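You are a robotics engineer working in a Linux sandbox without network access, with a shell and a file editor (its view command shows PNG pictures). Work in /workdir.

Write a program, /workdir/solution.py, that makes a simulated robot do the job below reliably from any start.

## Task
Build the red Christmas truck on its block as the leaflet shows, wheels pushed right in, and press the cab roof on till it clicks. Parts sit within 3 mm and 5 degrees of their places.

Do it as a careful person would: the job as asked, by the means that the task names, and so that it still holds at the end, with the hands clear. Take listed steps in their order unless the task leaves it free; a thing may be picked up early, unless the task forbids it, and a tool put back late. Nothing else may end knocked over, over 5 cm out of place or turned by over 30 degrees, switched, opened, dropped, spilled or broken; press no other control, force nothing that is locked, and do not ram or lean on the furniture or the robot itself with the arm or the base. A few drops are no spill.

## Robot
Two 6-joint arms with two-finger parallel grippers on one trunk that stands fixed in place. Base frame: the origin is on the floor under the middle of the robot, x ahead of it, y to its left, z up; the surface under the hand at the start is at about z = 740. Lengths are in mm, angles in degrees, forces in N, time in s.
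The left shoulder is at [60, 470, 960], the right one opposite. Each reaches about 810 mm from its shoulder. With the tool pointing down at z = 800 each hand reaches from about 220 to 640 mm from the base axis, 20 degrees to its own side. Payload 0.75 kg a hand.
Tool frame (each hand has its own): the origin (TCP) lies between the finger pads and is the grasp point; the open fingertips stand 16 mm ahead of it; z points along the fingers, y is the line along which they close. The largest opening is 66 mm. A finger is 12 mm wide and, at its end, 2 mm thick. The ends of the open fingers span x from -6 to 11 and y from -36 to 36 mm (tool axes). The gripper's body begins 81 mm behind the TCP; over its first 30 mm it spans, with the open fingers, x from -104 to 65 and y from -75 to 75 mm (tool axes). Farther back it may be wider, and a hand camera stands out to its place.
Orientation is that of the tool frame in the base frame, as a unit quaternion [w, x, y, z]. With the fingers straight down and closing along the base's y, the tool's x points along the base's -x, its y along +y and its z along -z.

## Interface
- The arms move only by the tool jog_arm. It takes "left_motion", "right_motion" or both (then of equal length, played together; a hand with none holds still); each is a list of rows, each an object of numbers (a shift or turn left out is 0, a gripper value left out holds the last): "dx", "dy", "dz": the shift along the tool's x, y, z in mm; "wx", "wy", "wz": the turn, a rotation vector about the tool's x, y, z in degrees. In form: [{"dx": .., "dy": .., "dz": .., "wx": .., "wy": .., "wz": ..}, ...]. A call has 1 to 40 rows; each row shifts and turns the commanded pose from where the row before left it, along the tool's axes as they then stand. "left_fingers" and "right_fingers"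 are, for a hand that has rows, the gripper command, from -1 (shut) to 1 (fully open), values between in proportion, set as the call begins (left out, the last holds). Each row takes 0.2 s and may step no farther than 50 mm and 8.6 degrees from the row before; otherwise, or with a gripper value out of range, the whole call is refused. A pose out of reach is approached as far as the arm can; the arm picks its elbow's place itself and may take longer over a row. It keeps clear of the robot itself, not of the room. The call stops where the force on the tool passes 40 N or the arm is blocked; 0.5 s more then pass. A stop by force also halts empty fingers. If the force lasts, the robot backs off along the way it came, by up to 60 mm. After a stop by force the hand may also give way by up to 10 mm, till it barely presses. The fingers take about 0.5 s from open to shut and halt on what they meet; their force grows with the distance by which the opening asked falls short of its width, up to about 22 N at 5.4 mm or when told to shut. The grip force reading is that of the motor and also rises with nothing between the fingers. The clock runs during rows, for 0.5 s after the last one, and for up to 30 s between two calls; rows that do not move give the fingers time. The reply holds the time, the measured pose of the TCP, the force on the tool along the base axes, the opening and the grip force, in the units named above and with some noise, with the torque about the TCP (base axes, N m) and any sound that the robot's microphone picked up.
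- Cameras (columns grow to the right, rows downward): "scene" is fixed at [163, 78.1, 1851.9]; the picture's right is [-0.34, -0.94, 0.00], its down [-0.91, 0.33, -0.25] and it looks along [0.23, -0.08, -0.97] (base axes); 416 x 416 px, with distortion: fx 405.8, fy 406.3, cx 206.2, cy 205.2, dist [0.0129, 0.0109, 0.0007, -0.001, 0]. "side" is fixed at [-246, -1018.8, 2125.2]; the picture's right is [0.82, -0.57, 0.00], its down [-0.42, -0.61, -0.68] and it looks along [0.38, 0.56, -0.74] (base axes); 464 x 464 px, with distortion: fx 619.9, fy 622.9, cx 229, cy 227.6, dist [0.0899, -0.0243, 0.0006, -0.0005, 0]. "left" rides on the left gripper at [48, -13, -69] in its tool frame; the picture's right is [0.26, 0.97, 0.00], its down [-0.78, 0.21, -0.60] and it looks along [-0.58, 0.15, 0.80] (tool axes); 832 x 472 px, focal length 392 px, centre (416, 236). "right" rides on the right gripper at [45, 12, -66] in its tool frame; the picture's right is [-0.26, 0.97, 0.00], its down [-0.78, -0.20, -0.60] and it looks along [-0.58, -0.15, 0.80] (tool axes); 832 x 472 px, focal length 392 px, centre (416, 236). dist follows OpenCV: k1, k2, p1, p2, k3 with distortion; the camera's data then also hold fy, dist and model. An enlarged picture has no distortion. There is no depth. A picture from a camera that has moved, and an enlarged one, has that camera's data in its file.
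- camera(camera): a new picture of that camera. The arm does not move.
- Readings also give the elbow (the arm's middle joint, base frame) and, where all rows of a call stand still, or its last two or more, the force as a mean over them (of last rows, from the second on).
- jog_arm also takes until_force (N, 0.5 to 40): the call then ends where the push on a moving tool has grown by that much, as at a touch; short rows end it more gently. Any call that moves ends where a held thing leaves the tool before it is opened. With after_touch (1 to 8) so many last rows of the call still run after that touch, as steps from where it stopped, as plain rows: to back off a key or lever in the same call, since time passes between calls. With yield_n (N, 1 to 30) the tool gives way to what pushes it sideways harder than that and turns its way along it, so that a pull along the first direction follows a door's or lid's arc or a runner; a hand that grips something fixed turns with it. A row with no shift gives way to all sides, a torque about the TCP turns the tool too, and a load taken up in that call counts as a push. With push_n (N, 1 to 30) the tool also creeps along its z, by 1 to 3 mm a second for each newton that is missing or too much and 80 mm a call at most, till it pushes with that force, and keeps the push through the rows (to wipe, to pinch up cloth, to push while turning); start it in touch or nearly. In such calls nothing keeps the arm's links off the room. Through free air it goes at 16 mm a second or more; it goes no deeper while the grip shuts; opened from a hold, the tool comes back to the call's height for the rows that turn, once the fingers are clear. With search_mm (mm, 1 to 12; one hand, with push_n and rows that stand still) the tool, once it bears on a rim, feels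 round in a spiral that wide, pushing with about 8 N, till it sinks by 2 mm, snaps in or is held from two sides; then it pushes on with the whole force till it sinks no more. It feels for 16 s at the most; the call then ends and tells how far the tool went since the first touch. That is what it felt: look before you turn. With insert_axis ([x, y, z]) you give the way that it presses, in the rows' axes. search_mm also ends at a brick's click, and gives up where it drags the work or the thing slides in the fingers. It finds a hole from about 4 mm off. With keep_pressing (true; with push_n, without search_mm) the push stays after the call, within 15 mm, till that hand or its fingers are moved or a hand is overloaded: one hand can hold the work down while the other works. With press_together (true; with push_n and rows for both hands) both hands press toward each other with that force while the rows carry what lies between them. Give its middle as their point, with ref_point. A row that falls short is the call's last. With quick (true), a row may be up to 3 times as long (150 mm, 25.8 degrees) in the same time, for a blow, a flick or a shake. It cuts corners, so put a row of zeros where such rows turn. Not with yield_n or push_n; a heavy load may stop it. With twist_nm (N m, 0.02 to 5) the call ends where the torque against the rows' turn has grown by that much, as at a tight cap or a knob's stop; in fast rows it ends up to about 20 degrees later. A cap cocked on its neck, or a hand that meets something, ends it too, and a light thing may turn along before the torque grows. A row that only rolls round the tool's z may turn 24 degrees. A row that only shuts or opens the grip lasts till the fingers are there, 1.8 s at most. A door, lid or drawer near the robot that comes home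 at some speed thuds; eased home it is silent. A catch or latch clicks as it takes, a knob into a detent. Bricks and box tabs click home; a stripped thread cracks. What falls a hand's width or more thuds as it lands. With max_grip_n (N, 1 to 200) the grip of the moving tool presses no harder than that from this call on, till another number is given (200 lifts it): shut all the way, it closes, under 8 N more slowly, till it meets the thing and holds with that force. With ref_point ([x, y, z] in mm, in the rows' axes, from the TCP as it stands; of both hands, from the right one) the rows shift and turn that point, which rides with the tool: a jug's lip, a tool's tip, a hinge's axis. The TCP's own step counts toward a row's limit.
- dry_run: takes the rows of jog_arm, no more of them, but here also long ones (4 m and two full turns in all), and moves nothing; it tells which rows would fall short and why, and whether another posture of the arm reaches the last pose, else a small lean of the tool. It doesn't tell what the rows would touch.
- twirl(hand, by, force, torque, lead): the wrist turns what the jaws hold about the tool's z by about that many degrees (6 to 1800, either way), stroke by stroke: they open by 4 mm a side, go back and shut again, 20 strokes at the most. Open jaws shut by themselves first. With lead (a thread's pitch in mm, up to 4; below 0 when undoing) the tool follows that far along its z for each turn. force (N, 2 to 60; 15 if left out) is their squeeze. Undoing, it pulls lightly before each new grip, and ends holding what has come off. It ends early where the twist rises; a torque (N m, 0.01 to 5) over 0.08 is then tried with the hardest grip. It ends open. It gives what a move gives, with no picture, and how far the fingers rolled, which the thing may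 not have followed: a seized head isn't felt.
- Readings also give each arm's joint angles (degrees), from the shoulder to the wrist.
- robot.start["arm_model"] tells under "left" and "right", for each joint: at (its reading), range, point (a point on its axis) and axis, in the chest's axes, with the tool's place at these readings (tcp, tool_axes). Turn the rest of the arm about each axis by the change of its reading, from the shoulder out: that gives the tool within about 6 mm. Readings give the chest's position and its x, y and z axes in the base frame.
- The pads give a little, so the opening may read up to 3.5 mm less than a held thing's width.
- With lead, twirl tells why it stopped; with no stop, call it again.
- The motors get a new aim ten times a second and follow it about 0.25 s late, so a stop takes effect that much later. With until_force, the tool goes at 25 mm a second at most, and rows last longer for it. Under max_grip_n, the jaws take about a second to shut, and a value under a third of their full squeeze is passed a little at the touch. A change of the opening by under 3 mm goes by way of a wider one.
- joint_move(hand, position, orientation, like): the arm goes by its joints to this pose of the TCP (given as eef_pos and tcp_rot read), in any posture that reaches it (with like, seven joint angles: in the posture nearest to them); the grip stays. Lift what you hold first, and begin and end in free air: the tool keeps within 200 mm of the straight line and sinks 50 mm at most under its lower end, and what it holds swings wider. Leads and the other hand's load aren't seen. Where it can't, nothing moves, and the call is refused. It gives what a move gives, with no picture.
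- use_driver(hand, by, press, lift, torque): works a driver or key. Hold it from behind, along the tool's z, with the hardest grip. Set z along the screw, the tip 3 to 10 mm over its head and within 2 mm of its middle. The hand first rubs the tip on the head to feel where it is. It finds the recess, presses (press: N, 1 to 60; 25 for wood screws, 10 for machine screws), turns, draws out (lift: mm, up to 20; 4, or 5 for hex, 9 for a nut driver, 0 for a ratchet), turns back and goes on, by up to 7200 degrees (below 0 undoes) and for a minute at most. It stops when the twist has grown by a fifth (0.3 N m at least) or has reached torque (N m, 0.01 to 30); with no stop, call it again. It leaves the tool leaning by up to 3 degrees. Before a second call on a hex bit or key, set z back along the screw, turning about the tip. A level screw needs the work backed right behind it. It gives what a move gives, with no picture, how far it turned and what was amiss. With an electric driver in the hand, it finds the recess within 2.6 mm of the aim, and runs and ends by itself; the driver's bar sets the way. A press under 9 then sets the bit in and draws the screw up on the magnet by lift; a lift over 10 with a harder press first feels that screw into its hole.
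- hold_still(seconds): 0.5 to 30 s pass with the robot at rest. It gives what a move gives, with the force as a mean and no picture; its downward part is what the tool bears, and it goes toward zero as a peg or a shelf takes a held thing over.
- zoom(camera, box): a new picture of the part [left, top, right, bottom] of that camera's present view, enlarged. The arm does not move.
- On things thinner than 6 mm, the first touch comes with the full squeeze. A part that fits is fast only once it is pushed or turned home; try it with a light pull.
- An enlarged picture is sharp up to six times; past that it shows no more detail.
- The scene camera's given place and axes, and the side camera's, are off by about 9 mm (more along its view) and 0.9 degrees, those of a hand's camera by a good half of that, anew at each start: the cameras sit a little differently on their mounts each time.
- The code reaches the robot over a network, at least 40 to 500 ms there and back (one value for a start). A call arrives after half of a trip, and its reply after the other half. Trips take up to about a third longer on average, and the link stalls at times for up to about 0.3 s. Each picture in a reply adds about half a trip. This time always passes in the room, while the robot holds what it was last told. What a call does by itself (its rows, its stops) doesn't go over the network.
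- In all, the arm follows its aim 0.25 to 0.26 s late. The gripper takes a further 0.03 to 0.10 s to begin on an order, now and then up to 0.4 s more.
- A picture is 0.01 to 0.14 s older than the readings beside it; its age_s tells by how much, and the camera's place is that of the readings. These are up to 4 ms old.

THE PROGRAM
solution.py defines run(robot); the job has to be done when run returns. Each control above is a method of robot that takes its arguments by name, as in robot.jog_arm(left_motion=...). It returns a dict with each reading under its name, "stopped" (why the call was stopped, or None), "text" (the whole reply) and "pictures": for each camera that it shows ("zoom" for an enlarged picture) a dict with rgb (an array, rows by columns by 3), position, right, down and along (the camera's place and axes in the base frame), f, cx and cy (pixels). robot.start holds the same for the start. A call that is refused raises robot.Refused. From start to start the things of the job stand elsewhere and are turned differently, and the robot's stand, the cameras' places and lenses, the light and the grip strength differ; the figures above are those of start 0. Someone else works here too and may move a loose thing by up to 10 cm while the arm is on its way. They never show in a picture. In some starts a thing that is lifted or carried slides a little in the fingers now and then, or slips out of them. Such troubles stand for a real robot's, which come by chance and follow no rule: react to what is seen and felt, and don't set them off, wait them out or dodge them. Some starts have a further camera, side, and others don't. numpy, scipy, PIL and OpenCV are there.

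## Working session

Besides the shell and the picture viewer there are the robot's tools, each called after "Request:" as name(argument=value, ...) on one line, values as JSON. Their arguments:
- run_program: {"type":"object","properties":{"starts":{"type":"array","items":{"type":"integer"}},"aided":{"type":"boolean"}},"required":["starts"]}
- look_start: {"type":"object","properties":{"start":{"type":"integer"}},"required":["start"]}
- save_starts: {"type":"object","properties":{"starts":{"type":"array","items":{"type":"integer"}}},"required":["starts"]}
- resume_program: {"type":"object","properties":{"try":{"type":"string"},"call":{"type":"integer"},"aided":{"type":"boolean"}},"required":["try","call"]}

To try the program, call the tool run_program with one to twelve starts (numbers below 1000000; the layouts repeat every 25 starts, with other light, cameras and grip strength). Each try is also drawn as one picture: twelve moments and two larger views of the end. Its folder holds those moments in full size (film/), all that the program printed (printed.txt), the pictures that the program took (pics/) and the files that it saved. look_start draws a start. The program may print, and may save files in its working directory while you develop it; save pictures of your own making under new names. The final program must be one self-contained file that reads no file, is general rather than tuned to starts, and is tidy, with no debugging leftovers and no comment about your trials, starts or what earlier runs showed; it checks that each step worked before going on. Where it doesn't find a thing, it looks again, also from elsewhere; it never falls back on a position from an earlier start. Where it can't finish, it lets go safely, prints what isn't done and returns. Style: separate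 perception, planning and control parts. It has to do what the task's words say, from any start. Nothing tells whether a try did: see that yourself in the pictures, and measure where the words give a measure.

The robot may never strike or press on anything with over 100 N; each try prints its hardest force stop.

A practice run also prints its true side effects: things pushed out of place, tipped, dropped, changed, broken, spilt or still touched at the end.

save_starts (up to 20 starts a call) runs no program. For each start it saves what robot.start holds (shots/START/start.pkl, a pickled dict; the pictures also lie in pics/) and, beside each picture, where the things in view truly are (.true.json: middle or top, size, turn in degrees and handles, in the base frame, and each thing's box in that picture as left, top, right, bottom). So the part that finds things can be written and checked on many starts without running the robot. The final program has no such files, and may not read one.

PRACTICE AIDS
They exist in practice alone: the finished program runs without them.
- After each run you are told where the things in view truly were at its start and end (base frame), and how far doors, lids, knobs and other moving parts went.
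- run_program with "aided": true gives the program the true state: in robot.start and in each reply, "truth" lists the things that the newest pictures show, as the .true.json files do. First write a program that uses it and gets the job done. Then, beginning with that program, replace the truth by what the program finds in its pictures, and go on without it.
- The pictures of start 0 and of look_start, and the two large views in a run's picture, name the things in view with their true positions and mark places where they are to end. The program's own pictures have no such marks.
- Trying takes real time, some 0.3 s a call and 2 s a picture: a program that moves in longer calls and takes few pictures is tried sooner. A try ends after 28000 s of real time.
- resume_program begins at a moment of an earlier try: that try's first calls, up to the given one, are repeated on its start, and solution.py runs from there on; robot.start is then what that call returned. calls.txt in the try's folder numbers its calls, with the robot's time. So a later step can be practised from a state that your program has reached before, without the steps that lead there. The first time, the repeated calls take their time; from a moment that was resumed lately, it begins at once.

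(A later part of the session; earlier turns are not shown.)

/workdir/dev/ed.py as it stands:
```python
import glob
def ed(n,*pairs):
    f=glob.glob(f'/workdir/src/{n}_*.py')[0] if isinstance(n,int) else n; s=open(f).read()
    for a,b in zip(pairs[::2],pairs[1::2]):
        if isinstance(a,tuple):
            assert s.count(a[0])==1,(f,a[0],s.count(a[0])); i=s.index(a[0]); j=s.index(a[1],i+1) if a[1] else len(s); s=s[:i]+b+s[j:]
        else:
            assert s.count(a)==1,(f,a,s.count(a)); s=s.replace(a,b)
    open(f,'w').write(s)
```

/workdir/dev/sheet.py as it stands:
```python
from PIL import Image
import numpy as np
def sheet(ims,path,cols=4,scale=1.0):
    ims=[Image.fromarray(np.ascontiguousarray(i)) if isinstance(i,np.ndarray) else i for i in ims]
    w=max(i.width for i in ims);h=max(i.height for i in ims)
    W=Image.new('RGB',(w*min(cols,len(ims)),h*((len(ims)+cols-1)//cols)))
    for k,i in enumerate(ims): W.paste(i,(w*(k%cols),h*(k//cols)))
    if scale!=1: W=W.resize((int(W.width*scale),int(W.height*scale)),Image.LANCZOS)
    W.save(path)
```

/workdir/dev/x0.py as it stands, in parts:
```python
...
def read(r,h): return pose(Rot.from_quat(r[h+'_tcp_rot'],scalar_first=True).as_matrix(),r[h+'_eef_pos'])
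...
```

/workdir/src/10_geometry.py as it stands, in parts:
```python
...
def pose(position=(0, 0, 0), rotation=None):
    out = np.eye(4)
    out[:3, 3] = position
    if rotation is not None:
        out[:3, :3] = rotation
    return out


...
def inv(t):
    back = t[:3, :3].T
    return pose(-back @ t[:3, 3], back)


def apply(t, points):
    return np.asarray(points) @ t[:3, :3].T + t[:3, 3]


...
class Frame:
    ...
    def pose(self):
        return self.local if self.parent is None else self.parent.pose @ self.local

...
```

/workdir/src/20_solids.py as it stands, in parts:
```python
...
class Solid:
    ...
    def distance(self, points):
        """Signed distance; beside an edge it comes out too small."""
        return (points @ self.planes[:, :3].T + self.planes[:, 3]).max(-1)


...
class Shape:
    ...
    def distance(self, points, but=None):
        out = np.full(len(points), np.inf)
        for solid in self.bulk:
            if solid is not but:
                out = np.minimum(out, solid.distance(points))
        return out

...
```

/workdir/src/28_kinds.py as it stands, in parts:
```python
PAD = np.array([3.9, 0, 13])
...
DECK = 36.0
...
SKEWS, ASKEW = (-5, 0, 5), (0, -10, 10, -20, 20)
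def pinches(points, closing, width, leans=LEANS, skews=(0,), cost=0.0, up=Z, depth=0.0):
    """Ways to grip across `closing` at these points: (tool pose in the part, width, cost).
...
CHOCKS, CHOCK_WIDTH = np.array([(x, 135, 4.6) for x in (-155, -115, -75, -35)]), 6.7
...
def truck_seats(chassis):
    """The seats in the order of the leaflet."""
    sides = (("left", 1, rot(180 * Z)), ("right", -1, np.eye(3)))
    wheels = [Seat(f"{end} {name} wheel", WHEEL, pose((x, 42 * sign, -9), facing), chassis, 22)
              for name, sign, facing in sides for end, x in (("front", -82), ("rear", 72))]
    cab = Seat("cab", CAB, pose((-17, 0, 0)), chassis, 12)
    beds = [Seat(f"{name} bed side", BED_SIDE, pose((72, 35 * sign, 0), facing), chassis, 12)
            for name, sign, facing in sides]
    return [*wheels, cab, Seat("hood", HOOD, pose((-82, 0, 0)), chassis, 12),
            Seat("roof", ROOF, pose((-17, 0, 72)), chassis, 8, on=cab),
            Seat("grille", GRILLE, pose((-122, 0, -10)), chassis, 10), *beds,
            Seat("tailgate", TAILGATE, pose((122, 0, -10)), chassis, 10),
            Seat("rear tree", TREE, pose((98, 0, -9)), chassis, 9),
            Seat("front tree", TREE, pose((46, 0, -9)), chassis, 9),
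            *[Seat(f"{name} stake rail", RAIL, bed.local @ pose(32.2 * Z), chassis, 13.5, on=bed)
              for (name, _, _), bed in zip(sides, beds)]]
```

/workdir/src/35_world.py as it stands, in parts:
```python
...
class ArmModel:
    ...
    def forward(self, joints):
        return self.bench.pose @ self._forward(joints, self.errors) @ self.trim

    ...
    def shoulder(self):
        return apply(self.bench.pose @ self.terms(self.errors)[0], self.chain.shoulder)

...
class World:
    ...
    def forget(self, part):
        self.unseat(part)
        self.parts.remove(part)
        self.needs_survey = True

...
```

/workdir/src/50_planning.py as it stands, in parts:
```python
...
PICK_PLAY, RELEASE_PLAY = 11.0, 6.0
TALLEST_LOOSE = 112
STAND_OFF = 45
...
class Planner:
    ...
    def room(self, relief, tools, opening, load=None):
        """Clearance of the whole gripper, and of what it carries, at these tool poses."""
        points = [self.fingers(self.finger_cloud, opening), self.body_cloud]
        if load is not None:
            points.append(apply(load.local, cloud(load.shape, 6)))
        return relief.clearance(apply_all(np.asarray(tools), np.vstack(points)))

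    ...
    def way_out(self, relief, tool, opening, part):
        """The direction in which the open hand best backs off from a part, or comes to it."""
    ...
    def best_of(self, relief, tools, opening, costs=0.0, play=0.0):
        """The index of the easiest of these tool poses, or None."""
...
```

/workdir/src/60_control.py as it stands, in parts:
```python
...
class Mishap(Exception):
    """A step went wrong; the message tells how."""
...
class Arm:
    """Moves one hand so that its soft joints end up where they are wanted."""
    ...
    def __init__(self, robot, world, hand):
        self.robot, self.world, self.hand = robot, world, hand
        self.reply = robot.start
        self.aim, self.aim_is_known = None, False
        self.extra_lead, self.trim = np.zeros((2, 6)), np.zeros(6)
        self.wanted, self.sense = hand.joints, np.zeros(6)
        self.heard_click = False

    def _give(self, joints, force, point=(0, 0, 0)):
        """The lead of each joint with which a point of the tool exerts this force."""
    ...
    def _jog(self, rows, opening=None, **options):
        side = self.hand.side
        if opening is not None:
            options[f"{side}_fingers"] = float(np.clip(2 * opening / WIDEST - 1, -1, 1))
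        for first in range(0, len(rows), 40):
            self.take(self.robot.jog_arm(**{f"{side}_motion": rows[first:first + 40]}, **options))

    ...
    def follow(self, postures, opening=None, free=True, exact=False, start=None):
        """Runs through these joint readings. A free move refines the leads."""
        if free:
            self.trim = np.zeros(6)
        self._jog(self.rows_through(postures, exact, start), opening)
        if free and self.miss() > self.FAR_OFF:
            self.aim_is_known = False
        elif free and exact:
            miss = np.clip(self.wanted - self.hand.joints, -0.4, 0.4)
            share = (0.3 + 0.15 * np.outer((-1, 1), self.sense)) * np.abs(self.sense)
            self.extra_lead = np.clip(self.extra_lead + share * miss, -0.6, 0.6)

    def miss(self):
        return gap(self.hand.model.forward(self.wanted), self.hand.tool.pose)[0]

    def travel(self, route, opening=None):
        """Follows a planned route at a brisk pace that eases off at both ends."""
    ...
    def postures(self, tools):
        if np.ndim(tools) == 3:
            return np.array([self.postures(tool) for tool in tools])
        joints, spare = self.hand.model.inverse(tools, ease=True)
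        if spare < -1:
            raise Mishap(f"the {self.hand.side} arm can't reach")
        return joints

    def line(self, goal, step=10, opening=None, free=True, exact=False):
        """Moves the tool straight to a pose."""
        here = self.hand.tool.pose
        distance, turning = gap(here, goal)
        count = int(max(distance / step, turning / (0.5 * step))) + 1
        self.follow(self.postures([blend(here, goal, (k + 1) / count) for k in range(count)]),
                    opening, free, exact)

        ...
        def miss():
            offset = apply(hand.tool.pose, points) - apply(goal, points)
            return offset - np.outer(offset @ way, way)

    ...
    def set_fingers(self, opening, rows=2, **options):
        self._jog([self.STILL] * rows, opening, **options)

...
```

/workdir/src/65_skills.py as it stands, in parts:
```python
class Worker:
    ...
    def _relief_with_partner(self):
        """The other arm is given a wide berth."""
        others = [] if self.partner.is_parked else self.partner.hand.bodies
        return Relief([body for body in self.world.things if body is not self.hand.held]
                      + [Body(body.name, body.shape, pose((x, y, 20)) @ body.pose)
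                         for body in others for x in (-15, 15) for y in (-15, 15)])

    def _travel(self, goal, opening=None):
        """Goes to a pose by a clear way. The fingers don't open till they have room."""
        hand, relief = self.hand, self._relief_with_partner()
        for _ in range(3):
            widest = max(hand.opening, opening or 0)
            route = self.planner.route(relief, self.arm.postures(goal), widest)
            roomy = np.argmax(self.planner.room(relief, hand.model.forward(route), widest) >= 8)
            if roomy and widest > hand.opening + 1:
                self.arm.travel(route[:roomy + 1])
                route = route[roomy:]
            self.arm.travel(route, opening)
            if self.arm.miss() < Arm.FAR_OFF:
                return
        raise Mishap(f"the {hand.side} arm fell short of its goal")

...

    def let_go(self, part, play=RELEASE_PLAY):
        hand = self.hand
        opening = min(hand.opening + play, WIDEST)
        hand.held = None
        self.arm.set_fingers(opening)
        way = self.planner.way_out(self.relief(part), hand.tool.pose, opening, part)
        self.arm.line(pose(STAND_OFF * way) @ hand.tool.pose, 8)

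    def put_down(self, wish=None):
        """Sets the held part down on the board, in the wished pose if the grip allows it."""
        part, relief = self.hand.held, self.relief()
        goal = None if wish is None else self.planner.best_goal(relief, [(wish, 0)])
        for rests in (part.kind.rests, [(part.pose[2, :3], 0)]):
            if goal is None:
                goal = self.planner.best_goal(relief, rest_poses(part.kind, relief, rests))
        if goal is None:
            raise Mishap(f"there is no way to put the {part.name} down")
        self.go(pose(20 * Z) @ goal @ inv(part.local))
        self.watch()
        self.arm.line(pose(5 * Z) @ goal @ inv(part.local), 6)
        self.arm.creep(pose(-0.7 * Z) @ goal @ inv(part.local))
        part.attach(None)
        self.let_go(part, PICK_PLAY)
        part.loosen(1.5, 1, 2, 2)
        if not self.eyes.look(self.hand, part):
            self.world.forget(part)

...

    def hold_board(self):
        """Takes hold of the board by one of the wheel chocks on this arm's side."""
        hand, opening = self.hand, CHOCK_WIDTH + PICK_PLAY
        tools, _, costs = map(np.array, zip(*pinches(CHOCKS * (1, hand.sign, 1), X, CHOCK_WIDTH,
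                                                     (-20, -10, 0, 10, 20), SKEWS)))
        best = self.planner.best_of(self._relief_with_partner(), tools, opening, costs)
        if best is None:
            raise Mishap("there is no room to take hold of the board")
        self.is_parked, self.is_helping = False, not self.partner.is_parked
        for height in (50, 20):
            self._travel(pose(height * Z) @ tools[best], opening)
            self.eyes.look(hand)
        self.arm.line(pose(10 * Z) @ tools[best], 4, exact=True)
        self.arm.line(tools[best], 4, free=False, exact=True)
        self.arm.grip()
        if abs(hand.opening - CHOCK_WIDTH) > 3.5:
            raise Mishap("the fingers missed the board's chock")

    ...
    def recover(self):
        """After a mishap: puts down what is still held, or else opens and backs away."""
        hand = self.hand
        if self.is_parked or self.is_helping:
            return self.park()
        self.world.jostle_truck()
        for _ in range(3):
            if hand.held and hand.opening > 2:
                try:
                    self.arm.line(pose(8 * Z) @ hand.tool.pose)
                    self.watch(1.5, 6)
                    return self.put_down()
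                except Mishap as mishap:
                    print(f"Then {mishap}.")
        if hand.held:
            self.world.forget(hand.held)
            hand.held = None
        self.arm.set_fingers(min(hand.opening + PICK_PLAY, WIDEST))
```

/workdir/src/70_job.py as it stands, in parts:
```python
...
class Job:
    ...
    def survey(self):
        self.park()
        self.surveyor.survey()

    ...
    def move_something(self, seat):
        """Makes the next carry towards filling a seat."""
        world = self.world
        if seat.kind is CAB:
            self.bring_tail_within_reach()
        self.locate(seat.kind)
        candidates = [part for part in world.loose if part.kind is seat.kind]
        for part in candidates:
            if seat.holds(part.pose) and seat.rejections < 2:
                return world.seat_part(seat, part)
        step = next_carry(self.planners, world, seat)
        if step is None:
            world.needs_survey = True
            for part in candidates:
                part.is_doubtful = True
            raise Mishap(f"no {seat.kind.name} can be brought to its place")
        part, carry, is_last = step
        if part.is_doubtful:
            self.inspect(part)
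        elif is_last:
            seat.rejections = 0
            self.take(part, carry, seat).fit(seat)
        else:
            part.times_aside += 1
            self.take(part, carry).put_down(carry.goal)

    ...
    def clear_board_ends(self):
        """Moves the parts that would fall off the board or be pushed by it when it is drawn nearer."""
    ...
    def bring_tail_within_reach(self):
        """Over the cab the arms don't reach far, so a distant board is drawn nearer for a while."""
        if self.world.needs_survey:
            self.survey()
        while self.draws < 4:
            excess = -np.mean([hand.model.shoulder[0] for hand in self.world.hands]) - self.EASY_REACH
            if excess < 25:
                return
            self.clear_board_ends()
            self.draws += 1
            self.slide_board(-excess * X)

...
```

```bash
cd /workdir && cat > /tmp/e.py <<'E'
exec(open('/workdir/dev/ed.py').read())
ed(65,('    def _travel(self, goal, opening=None):','            if self.arm.miss() < Arm.FAR_OFF:'),
'''    def _travel(self, goal, opening=None):
        """Goes to a pose by a clear way. The fingers don't move till they have room."""
        hand, relief = self.hand, self._relief_with_partner()
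        for _ in range(3):
            route = self.planner.route(relief, self.arm.postures(goal), max(hand.opening, opening or 0))
            if opening is not None and abs(opening - hand.opening) > 1:
                roomy = np.argmax(np.min([self.planner.room(relief, hand.model.forward(route), between)
                                          for between in np.linspace(hand.opening, opening, 4)], 0) >= 8)
                if roomy:
                    self.arm.travel(route[:roomy + 1])
                    route = np.vstack([route[roomy:], route[-1]])
            self.arm.travel(route, opening)
''',
('    def let_go(self, part, play=RELEASE_PLAY):','    def put_down('),
'''    def back_away(self, body):
        hand = self.hand
        way = self.planner.way_out(self.relief(body), hand.tool.pose, hand.opening, body)
        self.arm.line(pose(STAND_OFF * way) @ hand.tool.pose, 8)

    def let_go(self, part, play=RELEASE_PLAY):
        self.hand.held = None
        self.arm.set_fingers(self.hand.opening + play)
        self.back_away(part)

''',
('    def hold_board(self):','        self.is_parked, self.is_helping = False, not'),
'''    def board_grip(self):
        """The best grip on the wheel chocks of this arm's side, or None if all are hemmed in."""
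        tools, _, costs = map(np.array, zip(*pinches(CHOCKS * (1, self.hand.sign, 1), X, CHOCK_WIDTH,
                                                     (-20, -10, 0, 10, 20), SKEWS)))
        best = self.planner.best_of(self.relief(), tools, CHOCK_WIDTH + PICK_PLAY, costs)
        return None if best is None else tools[best]

    def hold_board(self):
        hand, grip = self.hand, self.board_grip()
        if grip is None:
            raise Mishap("there is no room to take hold of the board")
''',
'''            self._travel(pose(height * Z) @ tools[best], opening)''','''            self._travel(pose(height * Z) @ grip, CHOCK_WIDTH + PICK_PLAY)''',
'''        self.arm.line(pose(10 * Z) @ tools[best], 4, exact=True)
        self.arm.line(tools[best], 4,''','''        self.arm.line(pose(10 * Z) @ grip, 4, exact=True)
        self.arm.line(grip, 4,''',
('''        if hand.held:
            self.world.forget(hand.held)''',None),
'''        pads = apply(hand.tool.pose, PAD)
        nearest = min([self.world.chassis, *self.world.parts],
                      key=lambda body: body.shape.distance(apply(inv(body.pose), pads[None]))[0])
        if hand.held:
            self.world.forget(hand.held)
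            hand.held = None
        if self.arm.is_shut:
            self.arm.set_fingers(hand.opening + PICK_PLAY)
        if pads[2] < TALLEST_LOOSE + DECK:
            self.back_away(nearest)
''')
ed(60,'''        self.heard_click = False

    def _give''','''        self.heard_click = self.is_shut = False

    def _give''',
'''        if opening is not None:
            options''','''        if opening is not None:
            self.is_shut = opening == 0
            options''',
'share * miss, -0.6, 0.6)','share * miss, -0.25, 0.25)')
ed(28,'''for name, sign, facing in sides for end, x in (("front", -82), ("rear", 72))]''',
'''for end, x, order in (("front", -82, 1), ("rear", 72, -1)) for name, sign, facing in sides[::order]]''')
ed(70,'''        if seat.kind is CAB:
            self.bring_tail''','''        if seat not in world.seats[:2]:
            self.bring_tail''',
('''        """Over the cab the arms''','''            self.clear_board_ends()'''),
'''        """The arms hardly reach the tail, so a distant board is drawn nearer for a while."""
        if self.world.needs_survey:
            self.survey()
        while self.draws < 4:
            excess = -np.mean([hand.model.shoulder[0] for hand in self.world.hands]) - self.EASY_REACH
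            if excess < 25 or any(worker.board_grip() is None for worker in self.workers):
                return
''')
E
python /tmp/e.py; grep -n "_relief_with_partner" src/65_skills.py; cat src/42_eyes.py; cat dev/fake.py dev/build.py
```

```text
17:    def _relief_with_partner(self):
26:        hand, relief = self.hand, self._relief_with_partner()
56:        hand, relief = self.hand, self._relief_with_partner()


def find_slide(world, views, distances):
    """Finds out whether the board has slid on the table, by about one of these distances."""
    before, best, found = world.bench.local, 0.55, None
    marks = [world.board] + [body for body in world.things if body.rides_on(world.chassis)]
    for distance in distances:
        for across in (distance, distance / 4):
            spread = (across, across, 1, 0.05, 0.05, min(across / 5, 3))
            fit = Fit(views, marks, world.scenery, {world.bench: spread}).search(2500).refine()
        if fit.support(world.board)[0] > best:
            best, found = fit.support(world.board)[0] + 0.03, levelled(world.bench.local @ inv(before))
        world.bench.local = before
    if found is not None:
        world.shift_bench(found)


def tell_from_lookalike(views, part, scenery):
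    """Turns a part over if it then explains clearly more of the views."""
    if isinstance(part, Part) and part.kind.lookalike is not None:
        before = edges_explained(views, part, scenery)
        part.relabel(part.kind.lookalike)
        if edges_explained(views, part, scenery) < before + 12:
            part.relabel(part.kind.lookalike)


class Eyes:
    """Keeps the world up to date from the pictures of the hands' cameras."""

    GOOD_MATCH, FEWEST_POINTS = 0.42, 20

    def __init__(self, robot, world):
        self.robot, self.world = robot, world
        self.last_view, self.surprises = None, 0

    def find_mount(self, hand, picture):
        """Finds how the camera sits on the hand, from where the fingers show in its picture."""
        tool = Frame()
        camera = Frame(hand.given_mount, tool)
        fingers = [Body("finger", finger_shape(side), pose(side * hand.opening / 2 * Y))
                   for side in (1, -1)]
        for finger in fingers:
            finger.shape.keep_edges(finger.shape.edges[:, 2] > -35)
        fit = Fit([View(picture, camera)], fingers, fingers, {tool: (4, 3, 5, 0.3, 0.3, 0.3)})
        fit.search().refine((10, 6, 3, 3))
        hand.camera.local = camera.pose

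    def look(self, hand, subject=None, reply=None):
        """Fits the hand and the things near it to a new picture. Tells whether the subject showed."""
        world, model = self.world, hand.model
        picture = (reply or self.robot.camera(camera=hand.side))["pictures"][hand.side]
        model.trim = np.eye(4)
        hand.place()
        self.last_view = View(picture, hand.camera)
        views = [self.last_view]
        spread = 2 * model.uncertainty(hand.joints)
        self.surprises = self.surprises + 1 if self._find_hand(views, hand, spread) < 0.5 else 0
        if self.surprises:
            hand.place()
            if self.surprises > 2 or world.chassis.doubt > 1.5:
                find_slide(world, views, (8,))
            spread = spread + np.diag([4, 4, 4, 0, 0, 0])
            self._find_hand(views, hand, spread)
        near = [world.chassis] + [part for part in world.parts if part.seat or part is subject
                                  or norm((part.middle - hand.tool.pose[:3, 3])[:2]) < 150]
        near = [body for body in near if self._find(views, body, body is subject)]
        self.fit = fit = Fit(views, [world.board, *near], world.scenery,
                             {hand.tool: spread, **{body: body.spread for body in near}})
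        fit.refine((6, 3))
        for k, body in enumerate(near, 1):
            body.match = fit.support(body)[0]
            if body.match > self.GOOD_MATCH:
                body.spread = fit.covariance[6 * k:6 * k + 6, 6 * k:6 * k + 6]
            more = 1 if body.match > self.GOOD_MATCH else 4
            body.loosen(*more * np.array((0.2, 0.01, 0.01, 0.1) if body is world.chassis else [0.2] * 4))
        world.chassis.local = levelled(world.chassis.local, DECK)
        model.learn(hand.joints, hand.tool.local,
                    np.linalg.inv(fit.covariance[:6, :6]) - np.linalg.inv(spread))
        self.last_view.freeze(world.arms)
        return subject in near and subject.match > self.GOOD_MATCH

    def _find_hand(self, views, hand, spread):
        world = self.world
        marks = [world.board] + [body for body in (world.chassis, *world.parts) if body is not hand.held]
        if np.trace(spread[:3, :3]) > 4:
            Fit(views, marks, world.scenery, {hand.tool: spread}).search(1500 if hand.model.sightings else 6000)
            Fit(views, marks, world.scenery, {hand.tool: 0.2 * spread}).search().refine()
        fit = Fit(views, [world.board], world.scenery, {hand.tool: spread}).refine((6,), most=400)
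        match, count = fit.support()
        return match if count > 2 * self.FEWEST_POINTS else 1

    def _find(self, views, body, persist):
        """Tells whether a body is in view; one whose place is in doubt is brought onto its edges."""
        scenery = self.world.scenery
        riders = [other for other in self.world.things if other.rides_on(body)]
        body.match = None
        if sum(len(Outline(views[0], rider, scenery, 100)) for rider in riders) < self.FEWEST_POINTS:
            return False
        if body.doubt < 0.8 and not persist:
            return True
        body.match, found, before = 0, None, body.local
        tries = [(1, 0), (8, 0), (50, 0)][:3 if persist else 1]
        if persist and any(body is hand.held for hand in self.world.hands):
            tries += [(8, side * swung) for swung in range(15, 91, 15) for side in (1, -1)]
        for wider, swung in tries:
            body.local = pose(PAD, rot(swung * Y)) @ pose(-PAD) @ before
            fit = Fit(views, riders, scenery, {body: wider * body.spread})
            searched = wider > 1 or body.doubt >= 0.8
            if searched:
                fit.search(500 if wider == 1 else 2500)
            match, count = fit.refine((6, 3), most=300).support()
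            if match > max(body.match + 0.08, 0.6 * bool(swung)) and count >= self.FEWEST_POINTS:
                body.match, found = match, searched and (body.local, wider * body.spread)
            body.local = before
            if body.match > (0.62 if wider < 50 else 0.48):
                break
        if found and body.match > self.GOOD_MATCH:
            body.local, body.spread = found
            tell_from_lookalike(views, body, scenery)
        return body.match > self.GOOD_MATCH
# smoke test: ideal robot, no vision
import sys,os,pickle
S=int(sys.argv[1]); os.makedirs(f'/tmp/fake_start{S}',exist_ok=True); os.chdir(f'/tmp/fake_start{S}')
exec(compile(open('/workdir/solution.py').read(),'/workdir/solution.py','exec'))
class R:
    class Refused(Exception): pass
    def __init__(s):
        s.start=pickle.load(open(f'/workdir/shots/{S}/start.pkl','rb')); s.r=dict(s.start); s.r.update(text='',stopped=None,time=0); s.H={k:Hand(k,s.start,Frame()) for k in('left','right')}; s.cmd={}
    def put(s,k):
        c=s.H[k].chain; q=c.inverse(s.cmd[k])[0]; T=c.forward(q-sag_and_friction(c,q)[0])
        s.r[k+'_eef_pos']=T[:3,3]; s.r[k+'_tcp_rot']=np.roll(Rotation.from_matrix(T[:3,:3]).as_quat(),1); s.r['time']+=.9; return dict(s.r)
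    def joint_move(s,hand,position,orientation,like):
        s.cmd[hand]=pose(position,Rotation.from_quat(np.roll(orientation,-1)).as_matrix()); return s.put(hand)
    def jog_arm(s,**a):
      for k in('left','right'):
       if k+'_motion' in a:
        assert len(a[k+'_motion'])<=40
        for r in a[k+'_motion']: s.cmd[k]=twisted(s.cmd[k],np.array([r.get(n,0) for n in Arm.ROW])); s.r['time']+=.2
        if k+'_fingers' in a: s.r[k+'_grip_width']=max((a[k+'_fingers']+1)*33,(7 if any(f.name=='hold_board' for f in _tb.extract_stack()) else G['w']) if 'max_grip_n' in a else 0)
        o=s.put(k)
      return o
G={'w':40}
_sf=sag_and_friction
def sag_and_friction(c,q): a,b=_sf(c,q); return 0*a,0*b
def look(s,h,sub=None,**k):
    for b in (sub,s.world.chassis):
        if b: b.spread=np.eye(6)*.01
    if getattr(sub,'seat',None): sub.pose=sub.seat.pose
    return True
Arm._give=lambda *a:np.zeros(6)
Arm.push=lambda *a:0
Eyes.look=look
_p=Worker.pick
def pick(s,p,c): G['w']=c.width; _p(s,p,c); G['w']=40
Worker.pick=pick
run(R()); print(os.popen('grep -c . log.txt; grep -E "==|MISHAP|PRESS|END" log.txt | cut -c1-130 | uniq -f1 | head -24').read())
import sys,glob
s=''.join(open(f).read() for f in sorted(glob.glob('/workdir/src/*.py')))
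for a in sys.argv[1:]: s+='\n'+(f'RESUME="/workdir/runs/{a}"\n' if a.endswith('.pkl') else open(f'/workdir/dev/{a}.py').read())
compile(s,'solution.py','exec'); open('/workdir/solution.py','w').write(s)
```

```bash
cd /workdir && python dev/build.py hook truthsurvey && timeout 550 python dev/fake.py 7; grep -E "DRAG|BENCH" /tmp/fake_start7/log.txt | cut -c1-150; python dev/build.py hook
```

```text
The truck is built.
158
   9.0 == front left wheel 0.1s wheel [-143. 169. 23.] cost 3 l w46 tilt20 gaze18 skew0 spare30 at[ 0. -7. -3.] short2/0
  69.4 == front right wheel 0.1s wheel [ -55. -124. 23.] cost 4 r w46 tilt20 gaze18 skew0 spare17 at[ 0. -7. -3.] short2/0
 212.5 == rear right wheel 0.5s bed side [ 99. -115. 17.] cost 3 r w14 tilt15 gaze22 skew0 spare17 at[ 0. 0. 30.]
 263.5 == rear right wheel 0.1s wheel [-169. -179. 23.] cost 9 r w46 tilt18 gaze26 skew15 spare12 at[ 1. -8. -3.] short2/0
 320.2 == rear left wheel 0.1s wheel [-25. 129. 23.] cost 3 l w46 tilt20 gaze18 skew0 spare23 at[ 0. -7. -3.] short2/0
 384.3 == cab 0.1s cab [ -22. -245. 40.] cost 1 r w56 tilt30 gaze10 skew0 spare25 at[-0. 0. 55.] short0/0
 446.1 == hood 0.1s hood [-136. 282. 19.] cost 1 l w50 tilt0 gaze36 skew0 spare33 at[-28. 0. 19.] short0/0
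 504.8 == roof 0.1s roof [-140. -275. 7.] cost 4 r w57 tilt15 gaze22 skew0 spare17 at[0. 0. 8.] short1/0
 568.7 PRESS roof
 604.3 == grille 0.5s grille [-25. 245. 24.] cost 11 l w46 tilt30 gaze10 skew0 spare39 at[ 0. 0. 38.] short5/0
 677.4 == left bed side 0.1s bed side [101. 121. 17.] cost 1 l w14 tilt5 gaze41 skew0 spare17 at[ 0. 0. 30.] short0/0
 741.9 == right bed side 0.2s bed side [ 12. -155. 16.] cost 11 r w14 tilt21 gaze21 skew5 spare10 at[ 0. 0. 30.] short0/0
 802.2 == tailgate 0.1s tailgate [ 45. 260. 24.] cost 3 l w6 tilt30 gaze10 skew0 spare13 at[ 0. 0. 39.] short0/0
 889.7 == rear tree 0.1s tree [ 51. -296. 50.] cost 4 r w25 tilt40 gaze10 skew30 spare18 at[ 2. 3. 70.] short0/0
 961.4 == front tree 0.1s tree [295. 298. 41.] cost 3 l w25 tilt40 gaze10 skew15 spare25 at[-1. -3. 70.] short0/0
1043.2 == left stake rail 0.1s stake rail [100. 195. 26.] cost 0 l w6 tilt5 gaze31 skew0 spare20 at[ 0. 0. 24.] short0/0
1109.3 == right stake rail 0.2s stake rail [ 163. -301. 13.] cost 5 r w6 tilt25 gaze17 skew5 spare15 at[ 0. 0. 24.] short0/0
1217.9 PRESS roof
1378.1 END cpu 24 MB 194

 190.1 DRAG [-105.1 -0. -0. ] (array([-105.1, -0. , 0. ]), array([-0., 0., 0.]), 7) (array([-105.1, 0. , -0. ]), array([-0., 0., -0.]), 7)
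 190.1 BENCH [105.1 0. -0. ] [0. 0. 0.] [105.1 0. 0. ]
1355.7 DRAG [105.1 0. 0. ] (array([105.1, 0. , 0. ]), array([0., 0., 0.]), 7) (array([105.1, -0. , -0. ]), array([-0., 0., 0.]), 7)
1355.7 BENCH [-105.1 0. 0. ] [0. 0. 0.] [-0. 0. 0.]
```

Request:
run_program(starts=[88,44,39,42,49,34])

```text
start 88: the program ran to its end; ended at 1753 s after 718 calls; force stops 0; side effects: none; picture: runs/030_start88/film.png
truly, at the start (base frame, mm): truck wheel middle [359.0, 44.0, 771.0], turned 173.0 degrees; truck wheel middle [490.0, 42.0, 771.0], turned 59.0 degrees; bed side middle [600.0, 80.0, 766.0], turned 180.0 degrees; stake rail middle [535.0, 126.0, 771.0], turned -13.0 degrees; little fir tree middle [676.0, 252.0, 799.0], turned -154.0 degrees; truck wheel middle [373.0, -185.0, 771.0], turned 75.0 degrees; truck wheel middle [517.0, -202.0, 771.0], turned 12.0 degrees; bed side middle [661.0, -155.0, 766.0], turned 6.0 degrees; stake rail middle [670.0, -228.0, 768.0], turned 32.0 degrees; little fir tree middle [549.0, -266.0, 799.0], turned 119.0 degrees; truck hood middle [391.0, 170.0, 768.0], turned -2.0 degrees; truck cab middle [471.0, -309.0, 789.0], turned -177.0 degrees; radiator grille middle [500.0, 195.0, 773.0], turned 0.0 degrees; tailgate middle [570.0, 210.0, 773.0], turned 0.0 degrees; cab roof middle [390.0, -290.0, 756.0], turned 0.0 degrees; truck chassis middle [522.0, -50.0, 781.0], turned 0.0 degrees
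truly, at the end (base frame, mm): truck wheel middle [438.0, -12.0, 775.0], turned -179.0 degrees; truck wheel middle [592.0, -10.0, 775.0], turned -179.0 degrees; bed side middle [592.0, -6.0, 802.0], turned -179.0 degrees; stake rail middle [592.0, -14.0, 827.0], turned 1.0 degrees; little fir tree middle [567.0, -50.0, 826.0], turned 101.0 degrees; truck wheel middle [593.0, -87.0, 775.0], turned 1.0 degrees; truck wheel middle [439.0, -89.0, 775.0], turned 1.0 degrees; bed side middle [593.0, -92.0, 802.0], turned 0.0 degrees; stake rail middle [593.0, -84.0, 827.0], turned 0.0 degrees; little fir tree middle [619.0, -49.0, 826.0], turned 114.0 degrees; truck hood middle [439.0, -51.0, 804.0], turned -179.0 degrees; truck cab middle [504.0, -50.0, 825.0], turned 1.0 degrees; radiator grille middle [399.0, -51.0, 797.0], turned 1.0 degrees; tailgate middle [643.0, -49.0, 797.0], turned 1.0 degrees; cab roof middle [504.0, -50.0, 864.0], turned -179.0 degrees; red napkin middle [476.0, 425.0, 756.0], its own corners [[455.0, 524.0, 741.0], [383.0, 417.0, 745.0], [444.0, 330.0, 769.0], [577.0, 463.0, 741.0]], 35% lying open
The truck is built.

start 44: the program ran to its end; ended at 1513 s after 744 calls; force stops 0; side effects: none; picture: runs/030_start44/film.png
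truly, at the start (base frame, mm): truck wheel middle [390.0, 124.0, 771.0], turned 180.0 degrees; truck wheel middle [454.0, 114.0, 771.0], turned 45.0 degrees; bed side middle [586.0, 146.0, 766.0], turned 0.0 degrees; stake rail middle [625.0, 195.0, 775.0], turned 0.0 degrees; little fir tree middle [712.0, 273.0, 790.0], turned 72.0 degrees; truck wheel middle [390.0, -124.0, 771.0], turned 0.0 degrees; truck wheel middle [498.0, -146.0, 771.0], turned -14.0 degrees; bed side middle [637.0, -141.0, 766.0], turned 157.0 degrees; stake rail middle [740.0, -317.0, 753.0], turned 136.0 degrees; little fir tree middle [618.0, -294.0, 799.0], turned 47.0 degrees; truck hood middle [410.0, 236.0, 768.0], turned 0.0 degrees; truck cab middle [508.0, -283.0, 789.0], turned 147.0 degrees; radiator grille middle [500.0, 245.0, 773.0], turned 0.0 degrees; tailgate middle [570.0, 260.0, 773.0], turned 0.0 degrees; cab roof middle [377.0, -209.0, 756.0], turned 20.0 degrees; red napkin middle [476.0, 475.0, 756.0], its own corners [[455.0, 574.0, 741.0], [383.0, 467.0, 745.0], [444.0, 380.0, 769.0], [577.0, 513.0, 741.0]], 35% lying open
truly, at the end (base frame, mm): truck wheel middle [598.0, 39.0, 775.0], turned -179.0 degrees; truck wheel middle [444.0, 39.0, 775.0], turned 180.0 degrees; bed side middle [598.0, 43.0, 802.0], turned -180.0 degrees; stake rail middle [625.0, 195.0, 775.0], turned 0.0 degrees; little fir tree middle [712.0, 273.0, 790.0], turned 72.0 degrees; truck wheel middle [598.0, -39.0, 775.0], turned -1.0 degrees; truck wheel middle [444.0, -39.0, 775.0], turned 1.0 degrees; bed side middle [598.0, -43.0, 802.0], turned 0.0 degrees; stake rail middle [740.0, -319.0, 749.0], turned 135.0 degrees; little fir tree middle [618.0, -294.0, 799.0], turned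 47.0 degrees; truck hood middle [444.0, 0.0, 804.0], turned -180.0 degrees; truck cab middle [509.0, 0.0, 825.0], turned -180.0 degrees; radiator grille middle [404.0, 0.0, 797.0], turned 0.0 degrees; tailgate middle [570.0, 260.0, 773.0], turned 0.0 degrees; cab roof middle [509.0, 0.0, 864.0], turned -180.0 degrees; cross panel middle [497.0, -815.0, 804.0], turned -90.0 degrees
At the rear right wheel: the fingers missed the board's chock.
At the rear right wheel: the fingers missed the board's chock.
At the rear right wheel: the fingers missed the board's chock.
At the rear right wheel: the fingers missed the board's chock.
At the grille: the fingers missed the grille.
At the grille: the grille lies otherwise than it seemed.
At the tailgate: no tailgate can be brought to its place.
At the tailgate: no tailgate can be brought to its place.
At the tailgate: no tailgate can be brought to its place.
At the tailgate: no tailgate can be brought to its place.
At the tailgate: no tailgate can be brought to its place.
At the tailgate: no tailgate can be brought to its place.
At the tailgate: no tailgate can be brought to its place.
At the tailgate: no tailgate can be brought to its place.
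At the tailgate: no tailgate can be brought to its place.
At the tailgate: no tailgate can be brought to its place.
At the tailgate: no tailgate can be brought to its place.
At the tailgate: no tailgate can be brought to its place.
At the tailgate: no tailgate can be brought to its place.
At the tailgate: no tailgate can be brought to its place.
Not done: tailgate, rear tree, front tree, left stake rail, right stake rail.

start 39: the program ran to its end; ended at 1620 s after 748 calls; force stops 0; side effects: none; picture: runs/030_start39/film.png
truly, at the start (base frame, mm): truck wheel middle [290.0, 124.0, 771.0], turned 180.0 degrees; truck wheel middle [369.0, 91.0, 771.0], turned 26.0 degrees; bed side middle [557.0, 145.0, 766.0], turned -1.0 degrees; stake rail middle [525.0, 195.0, 775.0], turned 0.0 degrees; little fir tree middle [587.0, 258.0, 799.0], turned 171.0 degrees; truck wheel middle [238.0, -146.0, 762.0], turned -35.0 degrees; truck wheel middle [390.0, -113.0, 771.0], turned 88.0 degrees; bed side middle [644.0, -337.0, 757.0], turned -164.0 degrees; stake rail middle [607.0, -154.0, 753.0], turned -94.0 degrees; little fir tree middle [448.0, -294.0, 799.0], turned -146.0 degrees; truck hood middle [310.0, 236.0, 768.0], turned 0.0 degrees; truck cab middle [380.0, -240.0, 789.0], turned 0.0 degrees; radiator grille middle [400.0, 245.0, 773.0], turned 0.0 degrees; tailgate middle [470.0, 260.0, 773.0], turned 0.0 degrees; cab roof middle [290.0, -240.0, 756.0], turned 0.0 degrees; truck chassis middle [422.0, 0.0, 781.0], turned 0.0 degrees
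truly, at the end (base frame, mm): truck wheel middle [498.0, -37.0, 775.0], turned 1.0 degrees; truck wheel middle [344.0, 39.0, 775.0], turned 180.0 degrees; bed side middle [497.0, 44.0, 802.0], turned -180.0 degrees; stake rail middle [497.0, 36.0, 827.0], turned 0.0 degrees; little fir tree middle [524.0, 2.0, 826.0], turned -124.0 degrees; truck wheel middle [498.0, 40.0, 775.0], turned 179.0 degrees; truck wheel middle [344.0, -38.0, 775.0], turned 0.0 degrees; bed side middle [498.0, -41.0, 802.0], turned 0.0 degrees; stake rail middle [498.0, -33.0, 827.0], turned 0.0 degrees; little fir tree middle [472.0, 2.0, 826.0], turned 75.0 degrees; truck hood middle [344.0, 0.0, 804.0], turned -180.0 degrees; truck cab middle [409.0, 1.0, 825.0], turned -180.0 degrees; radiator grille middle [304.0, 0.0, 797.0], turned 0.0 degrees; tailgate middle [548.0, 2.0, 797.0], turned 1.0 degrees; cab roof middle [409.0, 1.0, 864.0], turned 180.0 degrees; red napkin middle [376.0, 475.0, 756.0], its own corners [[355.0, 574.0, 741.0], [283.0, 467.0, 745.0], [344.0, 380.0, 769.0], [477.0, 513.0, 741.0]], 35% lying open
At the right stake rail: there is no way to put the stake rail down.
Then there is no way to put the stake rail down.
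Then there is no way to put the stake rail down.
Then there is no way to put the stake rail down.
The truck is built.

start 42: the program ran to its end; ended at 1864 s after 837 calls; force stops 0; side effects: none; picture: runs/030_start42/film.png
truly, at the start (base frame, mm): truck wheel middle [340.0, 224.0, 771.0], turned 180.0 degrees; truck wheel middle [400.0, 213.0, 771.0], turned 91.0 degrees; bed side middle [550.0, 230.0, 766.0], turned -180.0 degrees; stake rail middle [579.0, 347.0, 771.0], turned -50.0 degrees; little fir tree middle [642.0, 180.0, 799.0], turned -78.0 degrees; truck wheel middle [353.0, -41.0, 771.0], turned -120.0 degrees; truck wheel middle [420.0, -24.0, 771.0], turned 0.0 degrees; bed side middle [503.0, -25.0, 766.0], turned -78.0 degrees; stake rail middle [653.0, -52.0, 755.0], turned 94.0 degrees; little fir tree middle [622.0, -305.0, 757.0], turned 10.0 degrees; truck hood middle [350.0, 360.0, 768.0], turned -137.0 degrees; truck cab middle [471.0, -186.0, 789.0], turned -16.0 degrees; radiator grille middle [450.0, 345.0, 773.0], turned 0.0 degrees; tailgate middle [520.0, 360.0, 773.0], turned 0.0 degrees; cab roof middle [319.0, -152.0, 756.0], turned -42.0 degrees; truck chassis middle [472.0, 100.0, 781.0], turned 0.0 degrees
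truly, at the end (base frame, mm): truck wheel middle [541.0, 138.0, 775.0], turned 179.0 degrees; truck wheel middle [387.0, 143.0, 775.0], turned 179.0 degrees; bed side middle [541.0, 143.0, 802.0], turned 178.0 degrees; stake rail middle [539.0, 64.0, 827.0], turned 178.0 degrees; little fir tree middle [567.0, 99.0, 826.0], turned -13.0 degrees; truck wheel middle [385.0, 66.0, 775.0], turned -2.0 degrees; truck wheel middle [539.0, 61.0, 775.0], turned -2.0 degrees; bed side middle [539.0, 56.0, 802.0], turned -2.0 degrees; stake rail middle [541.0, 134.0, 827.0], turned 178.0 degrees; little fir tree middle [514.0, 100.0, 826.0], turned 100.0 degrees; truck hood middle [386.0, 104.0, 804.0], turned 178.0 degrees; truck cab middle [451.0, 102.0, 825.0], turned -2.0 degrees; radiator grille middle [346.0, 105.0, 797.0], turned -2.0 degrees; tailgate middle [590.0, 98.0, 797.0], turned -2.0 degrees; cab roof middle [451.0, 102.0, 864.0], turned 179.0 degrees; cross panel middle [447.0, -715.0, 804.0], turned -90.0 degrees
At the rear right wheel: the stake rail lies otherwise than it seemed.
At the rear right wheel: the fingers missed the stake rail.
At the left stake rail: the stake rail lies otherwise than it seemed.
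At the right stake rail: the stake rail is no longer where it was.
The truck is built.

start 49: the program ran to its end; ended at 2108 s after 840 calls; force stops 0; side effects: none; picture: runs/030_start49/film.png
truly, at the start (base frame, mm): truck wheel middle [335.0, 117.0, 771.0], turned 13.0 degrees; truck wheel middle [435.0, 104.0, 771.0], turned -34.0 degrees; bed side middle [614.0, 156.0, 766.0], turned -178.0 degrees; stake rail middle [675.0, 321.0, 749.0], turned 1.0 degrees; little fir tree middle [575.0, 290.0, 799.0], turned 143.0 degrees; truck wheel middle [340.0, -124.0, 771.0], turned 0.0 degrees; truck wheel middle [428.0, -104.0, 771.0], turned -109.0 degrees; bed side middle [550.0, -130.0, 766.0], turned 0.0 degrees; stake rail middle [529.0, -263.0, 771.0], turned 118.0 degrees; little fir tree middle [649.0, -334.0, 790.0], turned -160.0 degrees; truck hood middle [360.0, 236.0, 768.0], turned 0.0 degrees; truck cab middle [454.0, -202.0, 789.0], turned 179.0 degrees; radiator grille middle [450.0, 245.0, 773.0], turned 0.0 degrees; tailgate middle [520.0, 260.0, 773.0], turned 0.0 degrees; cab roof middle [315.0, -228.0, 756.0], turned 48.0 degrees; truck chassis middle [472.0, 0.0, 781.0], turned 0.0 degrees
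truly, at the end (base frame, mm): truck wheel middle [543.0, 38.0, 775.0], turned 179.0 degrees; truck wheel middle [389.0, 38.0, 775.0], turned 180.0 degrees; bed side middle [543.0, 42.0, 802.0], turned -180.0 degrees; stake rail middle [543.0, -35.0, 827.0], turned -180.0 degrees; little fir tree middle [569.0, -1.0, 826.0], turned 21.0 degrees; truck wheel middle [543.0, -39.0, 775.0], turned -1.0 degrees; truck wheel middle [389.0, -39.0, 775.0], turned 0.0 degrees; bed side middle [543.0, -44.0, 802.0], turned 0.0 degrees; stake rail middle [543.0, 34.0, 827.0], turned 0.0 degrees; little fir tree middle [518.0, -1.0, 826.0], turned -142.0 degrees; truck hood middle [390.0, -1.0, 804.0], turned -180.0 degrees; truck cab middle [454.0, -1.0, 825.0], turned 179.0 degrees; radiator grille middle [349.0, 0.0, 797.0], turned 0.0 degrees; tailgate middle [593.0, -1.0, 797.0], turned 0.0 degrees; cab roof middle [454.0, -1.0, 864.0], turned 0.0 degrees; cross panel middle [447.0, -815.0, 804.0], turned -90.0 degrees
At the hood: the left arm was stopped: stopped in row 9 (left hand): the held thing left the tool; the commanded pose is now the measured one.
At the right bed side: the right arm was stopped: stopped in row 11 (right hand): the held thing left the tool; the commanded pose is now the measured one.
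The truck is built.

start 34: the program ran to its end; ended at 1662 s after 757 calls; force stops 0; side effects: none; picture: runs/030_start34/film.png
truly, at the start (base frame, mm): truck wheel middle [340.0, 74.0, 771.0], turned 180.0 degrees; truck wheel middle [526.0, 42.0, 771.0], turned 158.0 degrees; bed side middle [649.0, 29.0, 766.0], turned 90.0 degrees; stake rail middle [470.0, 114.0, 771.0], turned 158.0 degrees; little fir tree middle [581.0, 249.0, 799.0], turned -51.0 degrees; truck wheel middle [340.0, -174.0, 771.0], turned 0.0 degrees; truck wheel middle [420.0, -174.0, 771.0], turned 0.0 degrees; bed side middle [532.0, -173.0, 766.0], turned 38.0 degrees; stake rail middle [575.0, -245.0, 775.0], turned 0.0 degrees; little fir tree middle [646.0, -325.0, 799.0], turned 5.0 degrees; truck hood middle [349.0, 228.0, 768.0], turned 18.0 degrees; truck cab middle [501.0, -331.0, 789.0], turned 120.0 degrees; radiator grille middle [450.0, 195.0, 773.0], turned 0.0 degrees; tailgate middle [520.0, 210.0, 773.0], turned 0.0 degrees; cab roof middle [340.0, -290.0, 756.0], turned 0.0 degrees; truck chassis middle [472.0, -50.0, 781.0], turned 0.0 degrees
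truly, at the end (base frame, mm): truck wheel middle [389.0, -12.0, 775.0], turned 180.0 degrees; truck wheel middle [543.0, -10.0, 775.0], turned -178.0 degrees; bed side middle [543.0, -6.0, 802.0], turned -179.0 degrees; stake rail middle [543.0, -14.0, 827.0], turned -180.0 degrees; little fir tree middle [517.0, -49.0, 826.0], turned -50.0 degrees; truck wheel middle [544.0, -87.0, 775.0], turned 0.0 degrees; truck wheel middle [390.0, -90.0, 775.0], turned 1.0 degrees; bed side middle [544.0, -92.0, 802.0], turned 1.0 degrees; stake rail middle [544.0, -84.0, 827.0], turned -179.0 degrees; little fir tree middle [570.0, -49.0, 826.0], turned -25.0 degrees; truck hood middle [390.0, -51.0, 804.0], turned -179.0 degrees; truck cab middle [455.0, -50.0, 825.0], turned 1.0 degrees; radiator grille middle [350.0, -51.0, 797.0], turned 0.0 degrees; tailgate middle [594.0, -49.0, 797.0], turned 1.0 degrees; cab roof middle [455.0, -50.0, 864.0], turned 1.0 degrees; red napkin middle [426.0, 425.0, 756.0], its own corners [[405.0, 524.0, 741.0], [333.0, 417.0, 745.0], [394.0, 330.0, 769.0], [527.0, 463.0, 741.0]], 35% lying open
At the tailgate: the left arm can't reach.
At the tailgate: the tailgate lies otherwise than it seemed.
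At the tailgate: the tailgate lies otherwise than it seemed.
The truck is built.
```

```bash
cd /workdir; cat dev/lg.sh dev/show.py dev/crop.py; grep -n -B12 -A3 "missed the board" runs/030_start44/log.txt | head -50 | cut -c1-200; grep -B8 -A14 "missed the grille" runs/030_start44/log.txt | cut -c1-200
```

```text
# lg RUN t0 t1 [grep]
awk -v a=$2 -v b=$3 '$1+0>=a && $1+0<=b' /workdir/runs/$1/log.txt | grep -E "${4:-.}" | sed -E 's/ +/ /g; s/\[ /[/g; s/ \]/]/g; s/([0-9])\.([] ])/\1\2/g; s/([^0-9])0\./\1./g; s/^ ?([0-9]+)\.[0-9]/\1/' | cut -c1-150
import sys,glob,os
sys.path.insert(0,'/workdir/dev')
from sheet import sheet
from PIL import Image
if os.path.exists('/tmp/a.png'): os.remove('/tmp/a.png')
d=sys.argv[1]; sc=float(sys.argv[2]); ims=[Image.open(glob.glob(f'/workdir/runs/{d}/L{int(n):03}_*')[0]) for n in sys.argv[3:]]
sheet(ims,'/tmp/a.png',2 if sc>.55 else 3,sc)
# crop.py x0 y0 x1 y1 scale run:n run:n ...
import sys,glob,os,cv2,numpy as np
x0,y0,x1,y1=map(int,sys.argv[1:5]); k=float(sys.argv[5]); ims=[]
for a in sys.argv[6:]:
    if ':' in a: d,a=a.split(':')
    ims.append(cv2.resize(cv2.imread(glob.glob(f'/workdir/runs/{d}/L{int(a):03}_*')[0])[y0:y1,x0:x1],None,fx=k,fy=k,interpolation=cv2.INTER_CUBIC))
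n=max(1,min(len(ims),1600//ims[0].shape[1])); ims+=[0*ims[0]]*(-len(ims)%n)
cv2.imwrite('/tmp/a.png',np.vstack([np.hstack(ims[i:i+n]) for i in range(0,len(ims),n)]))
32- 150.6  land [0.6 0. 0.9]
33- 153.3  creep True [-0.2 -0.8 -0.4]
34- 160.1  creep True [-0.6 -1.2 -0.4]
35- 160.1  peck True
36- 160.1  L18 watch b0.78 t0.2 c0.77/0.4 True 0.83/1.7 [ 0.1 -0. -0.2 0.1 -0. -0. ]
37- 160.1  misfit fit front right wheel [0.4 0.7 0.1]
38- 174.4  L19 view b0.78 t0.2 c0.78/0.4 True 0.80/1.6 [ 0.2 -0.7 -0.5 0.8 -0.2 0.9]
39- 174.4  misfit check front right wheel [0.7 0.5 1.2]
40- 174.4 CK 78
41- 186.1  L20 hold_board b0.73 t0.3 c0.00/0.4 
42- 188.3  L21 hold_board b0.71 t0.2 c0.00/0.4 
43- 195.4  grip 0.0 [ 0.3 -0.2 0.9]
44: 195.4 MISHAP the fingers missed the board's chock
45- 202.1 CK 91
46- 213.1  L22 hold_board b0.72 t0.2 c0.00/2.6 
47- 215.2  L23 hold_board b0.71 t0.2 c0.00/2.6 
48- 222.2  grip 0.0 [-0.1 -0.5 0. ]
49: 222.2 MISHAP the fingers missed the board's chock
50- 229.2 CK 104
51- 240.1  L24 hold_board b0.71 t0.0 c0.00/3.7 
52- 242.2  L25 hold_board b0.72 t0.2 c0.00/3.7 
53- 249.1  grip 0.0 [ 0.1 -0.3 0.4]
54: 249.1 MISHAP the fingers missed the board's chock
55- 256.6 CK 117
56- 267.6  L26 hold_board b0.72 t0.2 c0.00/4.5 
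57- 269.6  L27 hold_board b0.73 t0.2 c0.00/4.5 
58- 276.5  grip 0.0 [ 0.4 -0.7 -0.8]
59: 276.5 MISHAP the fingers missed the board's chock
60- 283.4 CK 130
61- 283.4 == rear right wheel 0.1s wheel [-135. -124. 23.] cost 9 r w46 tilt36 gaze26 skew30 spare13 at[ 1. -7. -2.] short2/0
62- 297.1  L28 view b0.81 t0.2 c0.76/0.3 True 0.76/0.3 [ 0.1 0.4 0. 0. 0. -0. ]
 720.4  misfit fit roof [0.7 0.4 0.1]
 737.3  L74 view b0.80 t0.5 c0.75/0.4 True 0.83/0.8 [-0.5 0. 0.6 0.2 -1.5 0.1]
 737.3  misfit check roof [1.3 0.6 1.5]
 737.3 CK 336
 737.3 == grille 0.3s grille [-25. 245. 24.] cost 7 l w46 tilt45 gaze13 skew0 spare24 at[-4. 0. 39.] short0/0
 752.1  L75 pick b0.64 t0.8 c0.00/1.2 True 0.79/0.6 [ 0.3 0. -0.1 0.2 -0.3 0.1]
 754.5  L76 pick b0.69 t0.7 c0.00/1.2 True 0.78/0.5 [-0.3 0.1 0.1 0.2 0.3 0.1]
 761.8  grip 0.0 [ 0.8 -0.2 -0.4]
 761.8 MISHAP the fingers missed the grille
 765.4 CK 346
 765.4 == grille 0.2s grille [-25. 245. 24.] cost 11 l w46 tilt30 gaze66 skew0 spare25 at[ 0. 0. 38.] short5/0
 769.4  L77 view b0.76 t0.2 c0.71/0.5 True 0.71/0.5 [-0.2 0.1 0. 0. 0. 0. ]
 776.5  L78 pick b0.72 t0.2 c0.00/0.5 True 0.77/0.6 [-0.7 -0. 0.3 -0.3 7. -0.6]
 776.5 MISHAP the grille lies otherwise than it seemed
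 779.2 CK 351
 779.2 == grille 0.2s grille [-23. 245. 24.] cost 10 l w46 tilt30 gaze66 skew0 spare25 at[ 0. 0. 38.] short5/0
 783.9  L79 view b0.75 t0.2 c0.80/0.5 True 0.80/0.5 [ 0.1 -0.2 0. 0. 0. 0. ]
 789.2  L80 pick b0.76 t0.1 c0.00/0.5 True 0.77/0.5 [-0.1 -0.1 -0.2 -0.1 0.5 0.2]
 791.6  L81 pick b0.69 t0.2 c0.00/0.5 True 0.77/0.4 [-0. 0. 0.1 0.1 -0.1 -0. ]
 796.9  grip 44.8 [ 0.5 0.8 -0.1]
 799.2  L82 watch b0.72 t0.4 c0.00/0.5 True 0.74/0.4 [ 0.6 1.3 0.4 -0.3 -0.8 -0. ]
 803.8  L83 watch b0.79 t0.3 c0.00/1.2 True 0.77/0.4 [-0.1 0. 0. 0. 0.1 0.1]
 810.2  L84 view b0.76 t0.3 c0.71/0.5 True 0.84/1.0 [ 0.5 -0.1 -0.4 0.2 -0.2 0.3]
```

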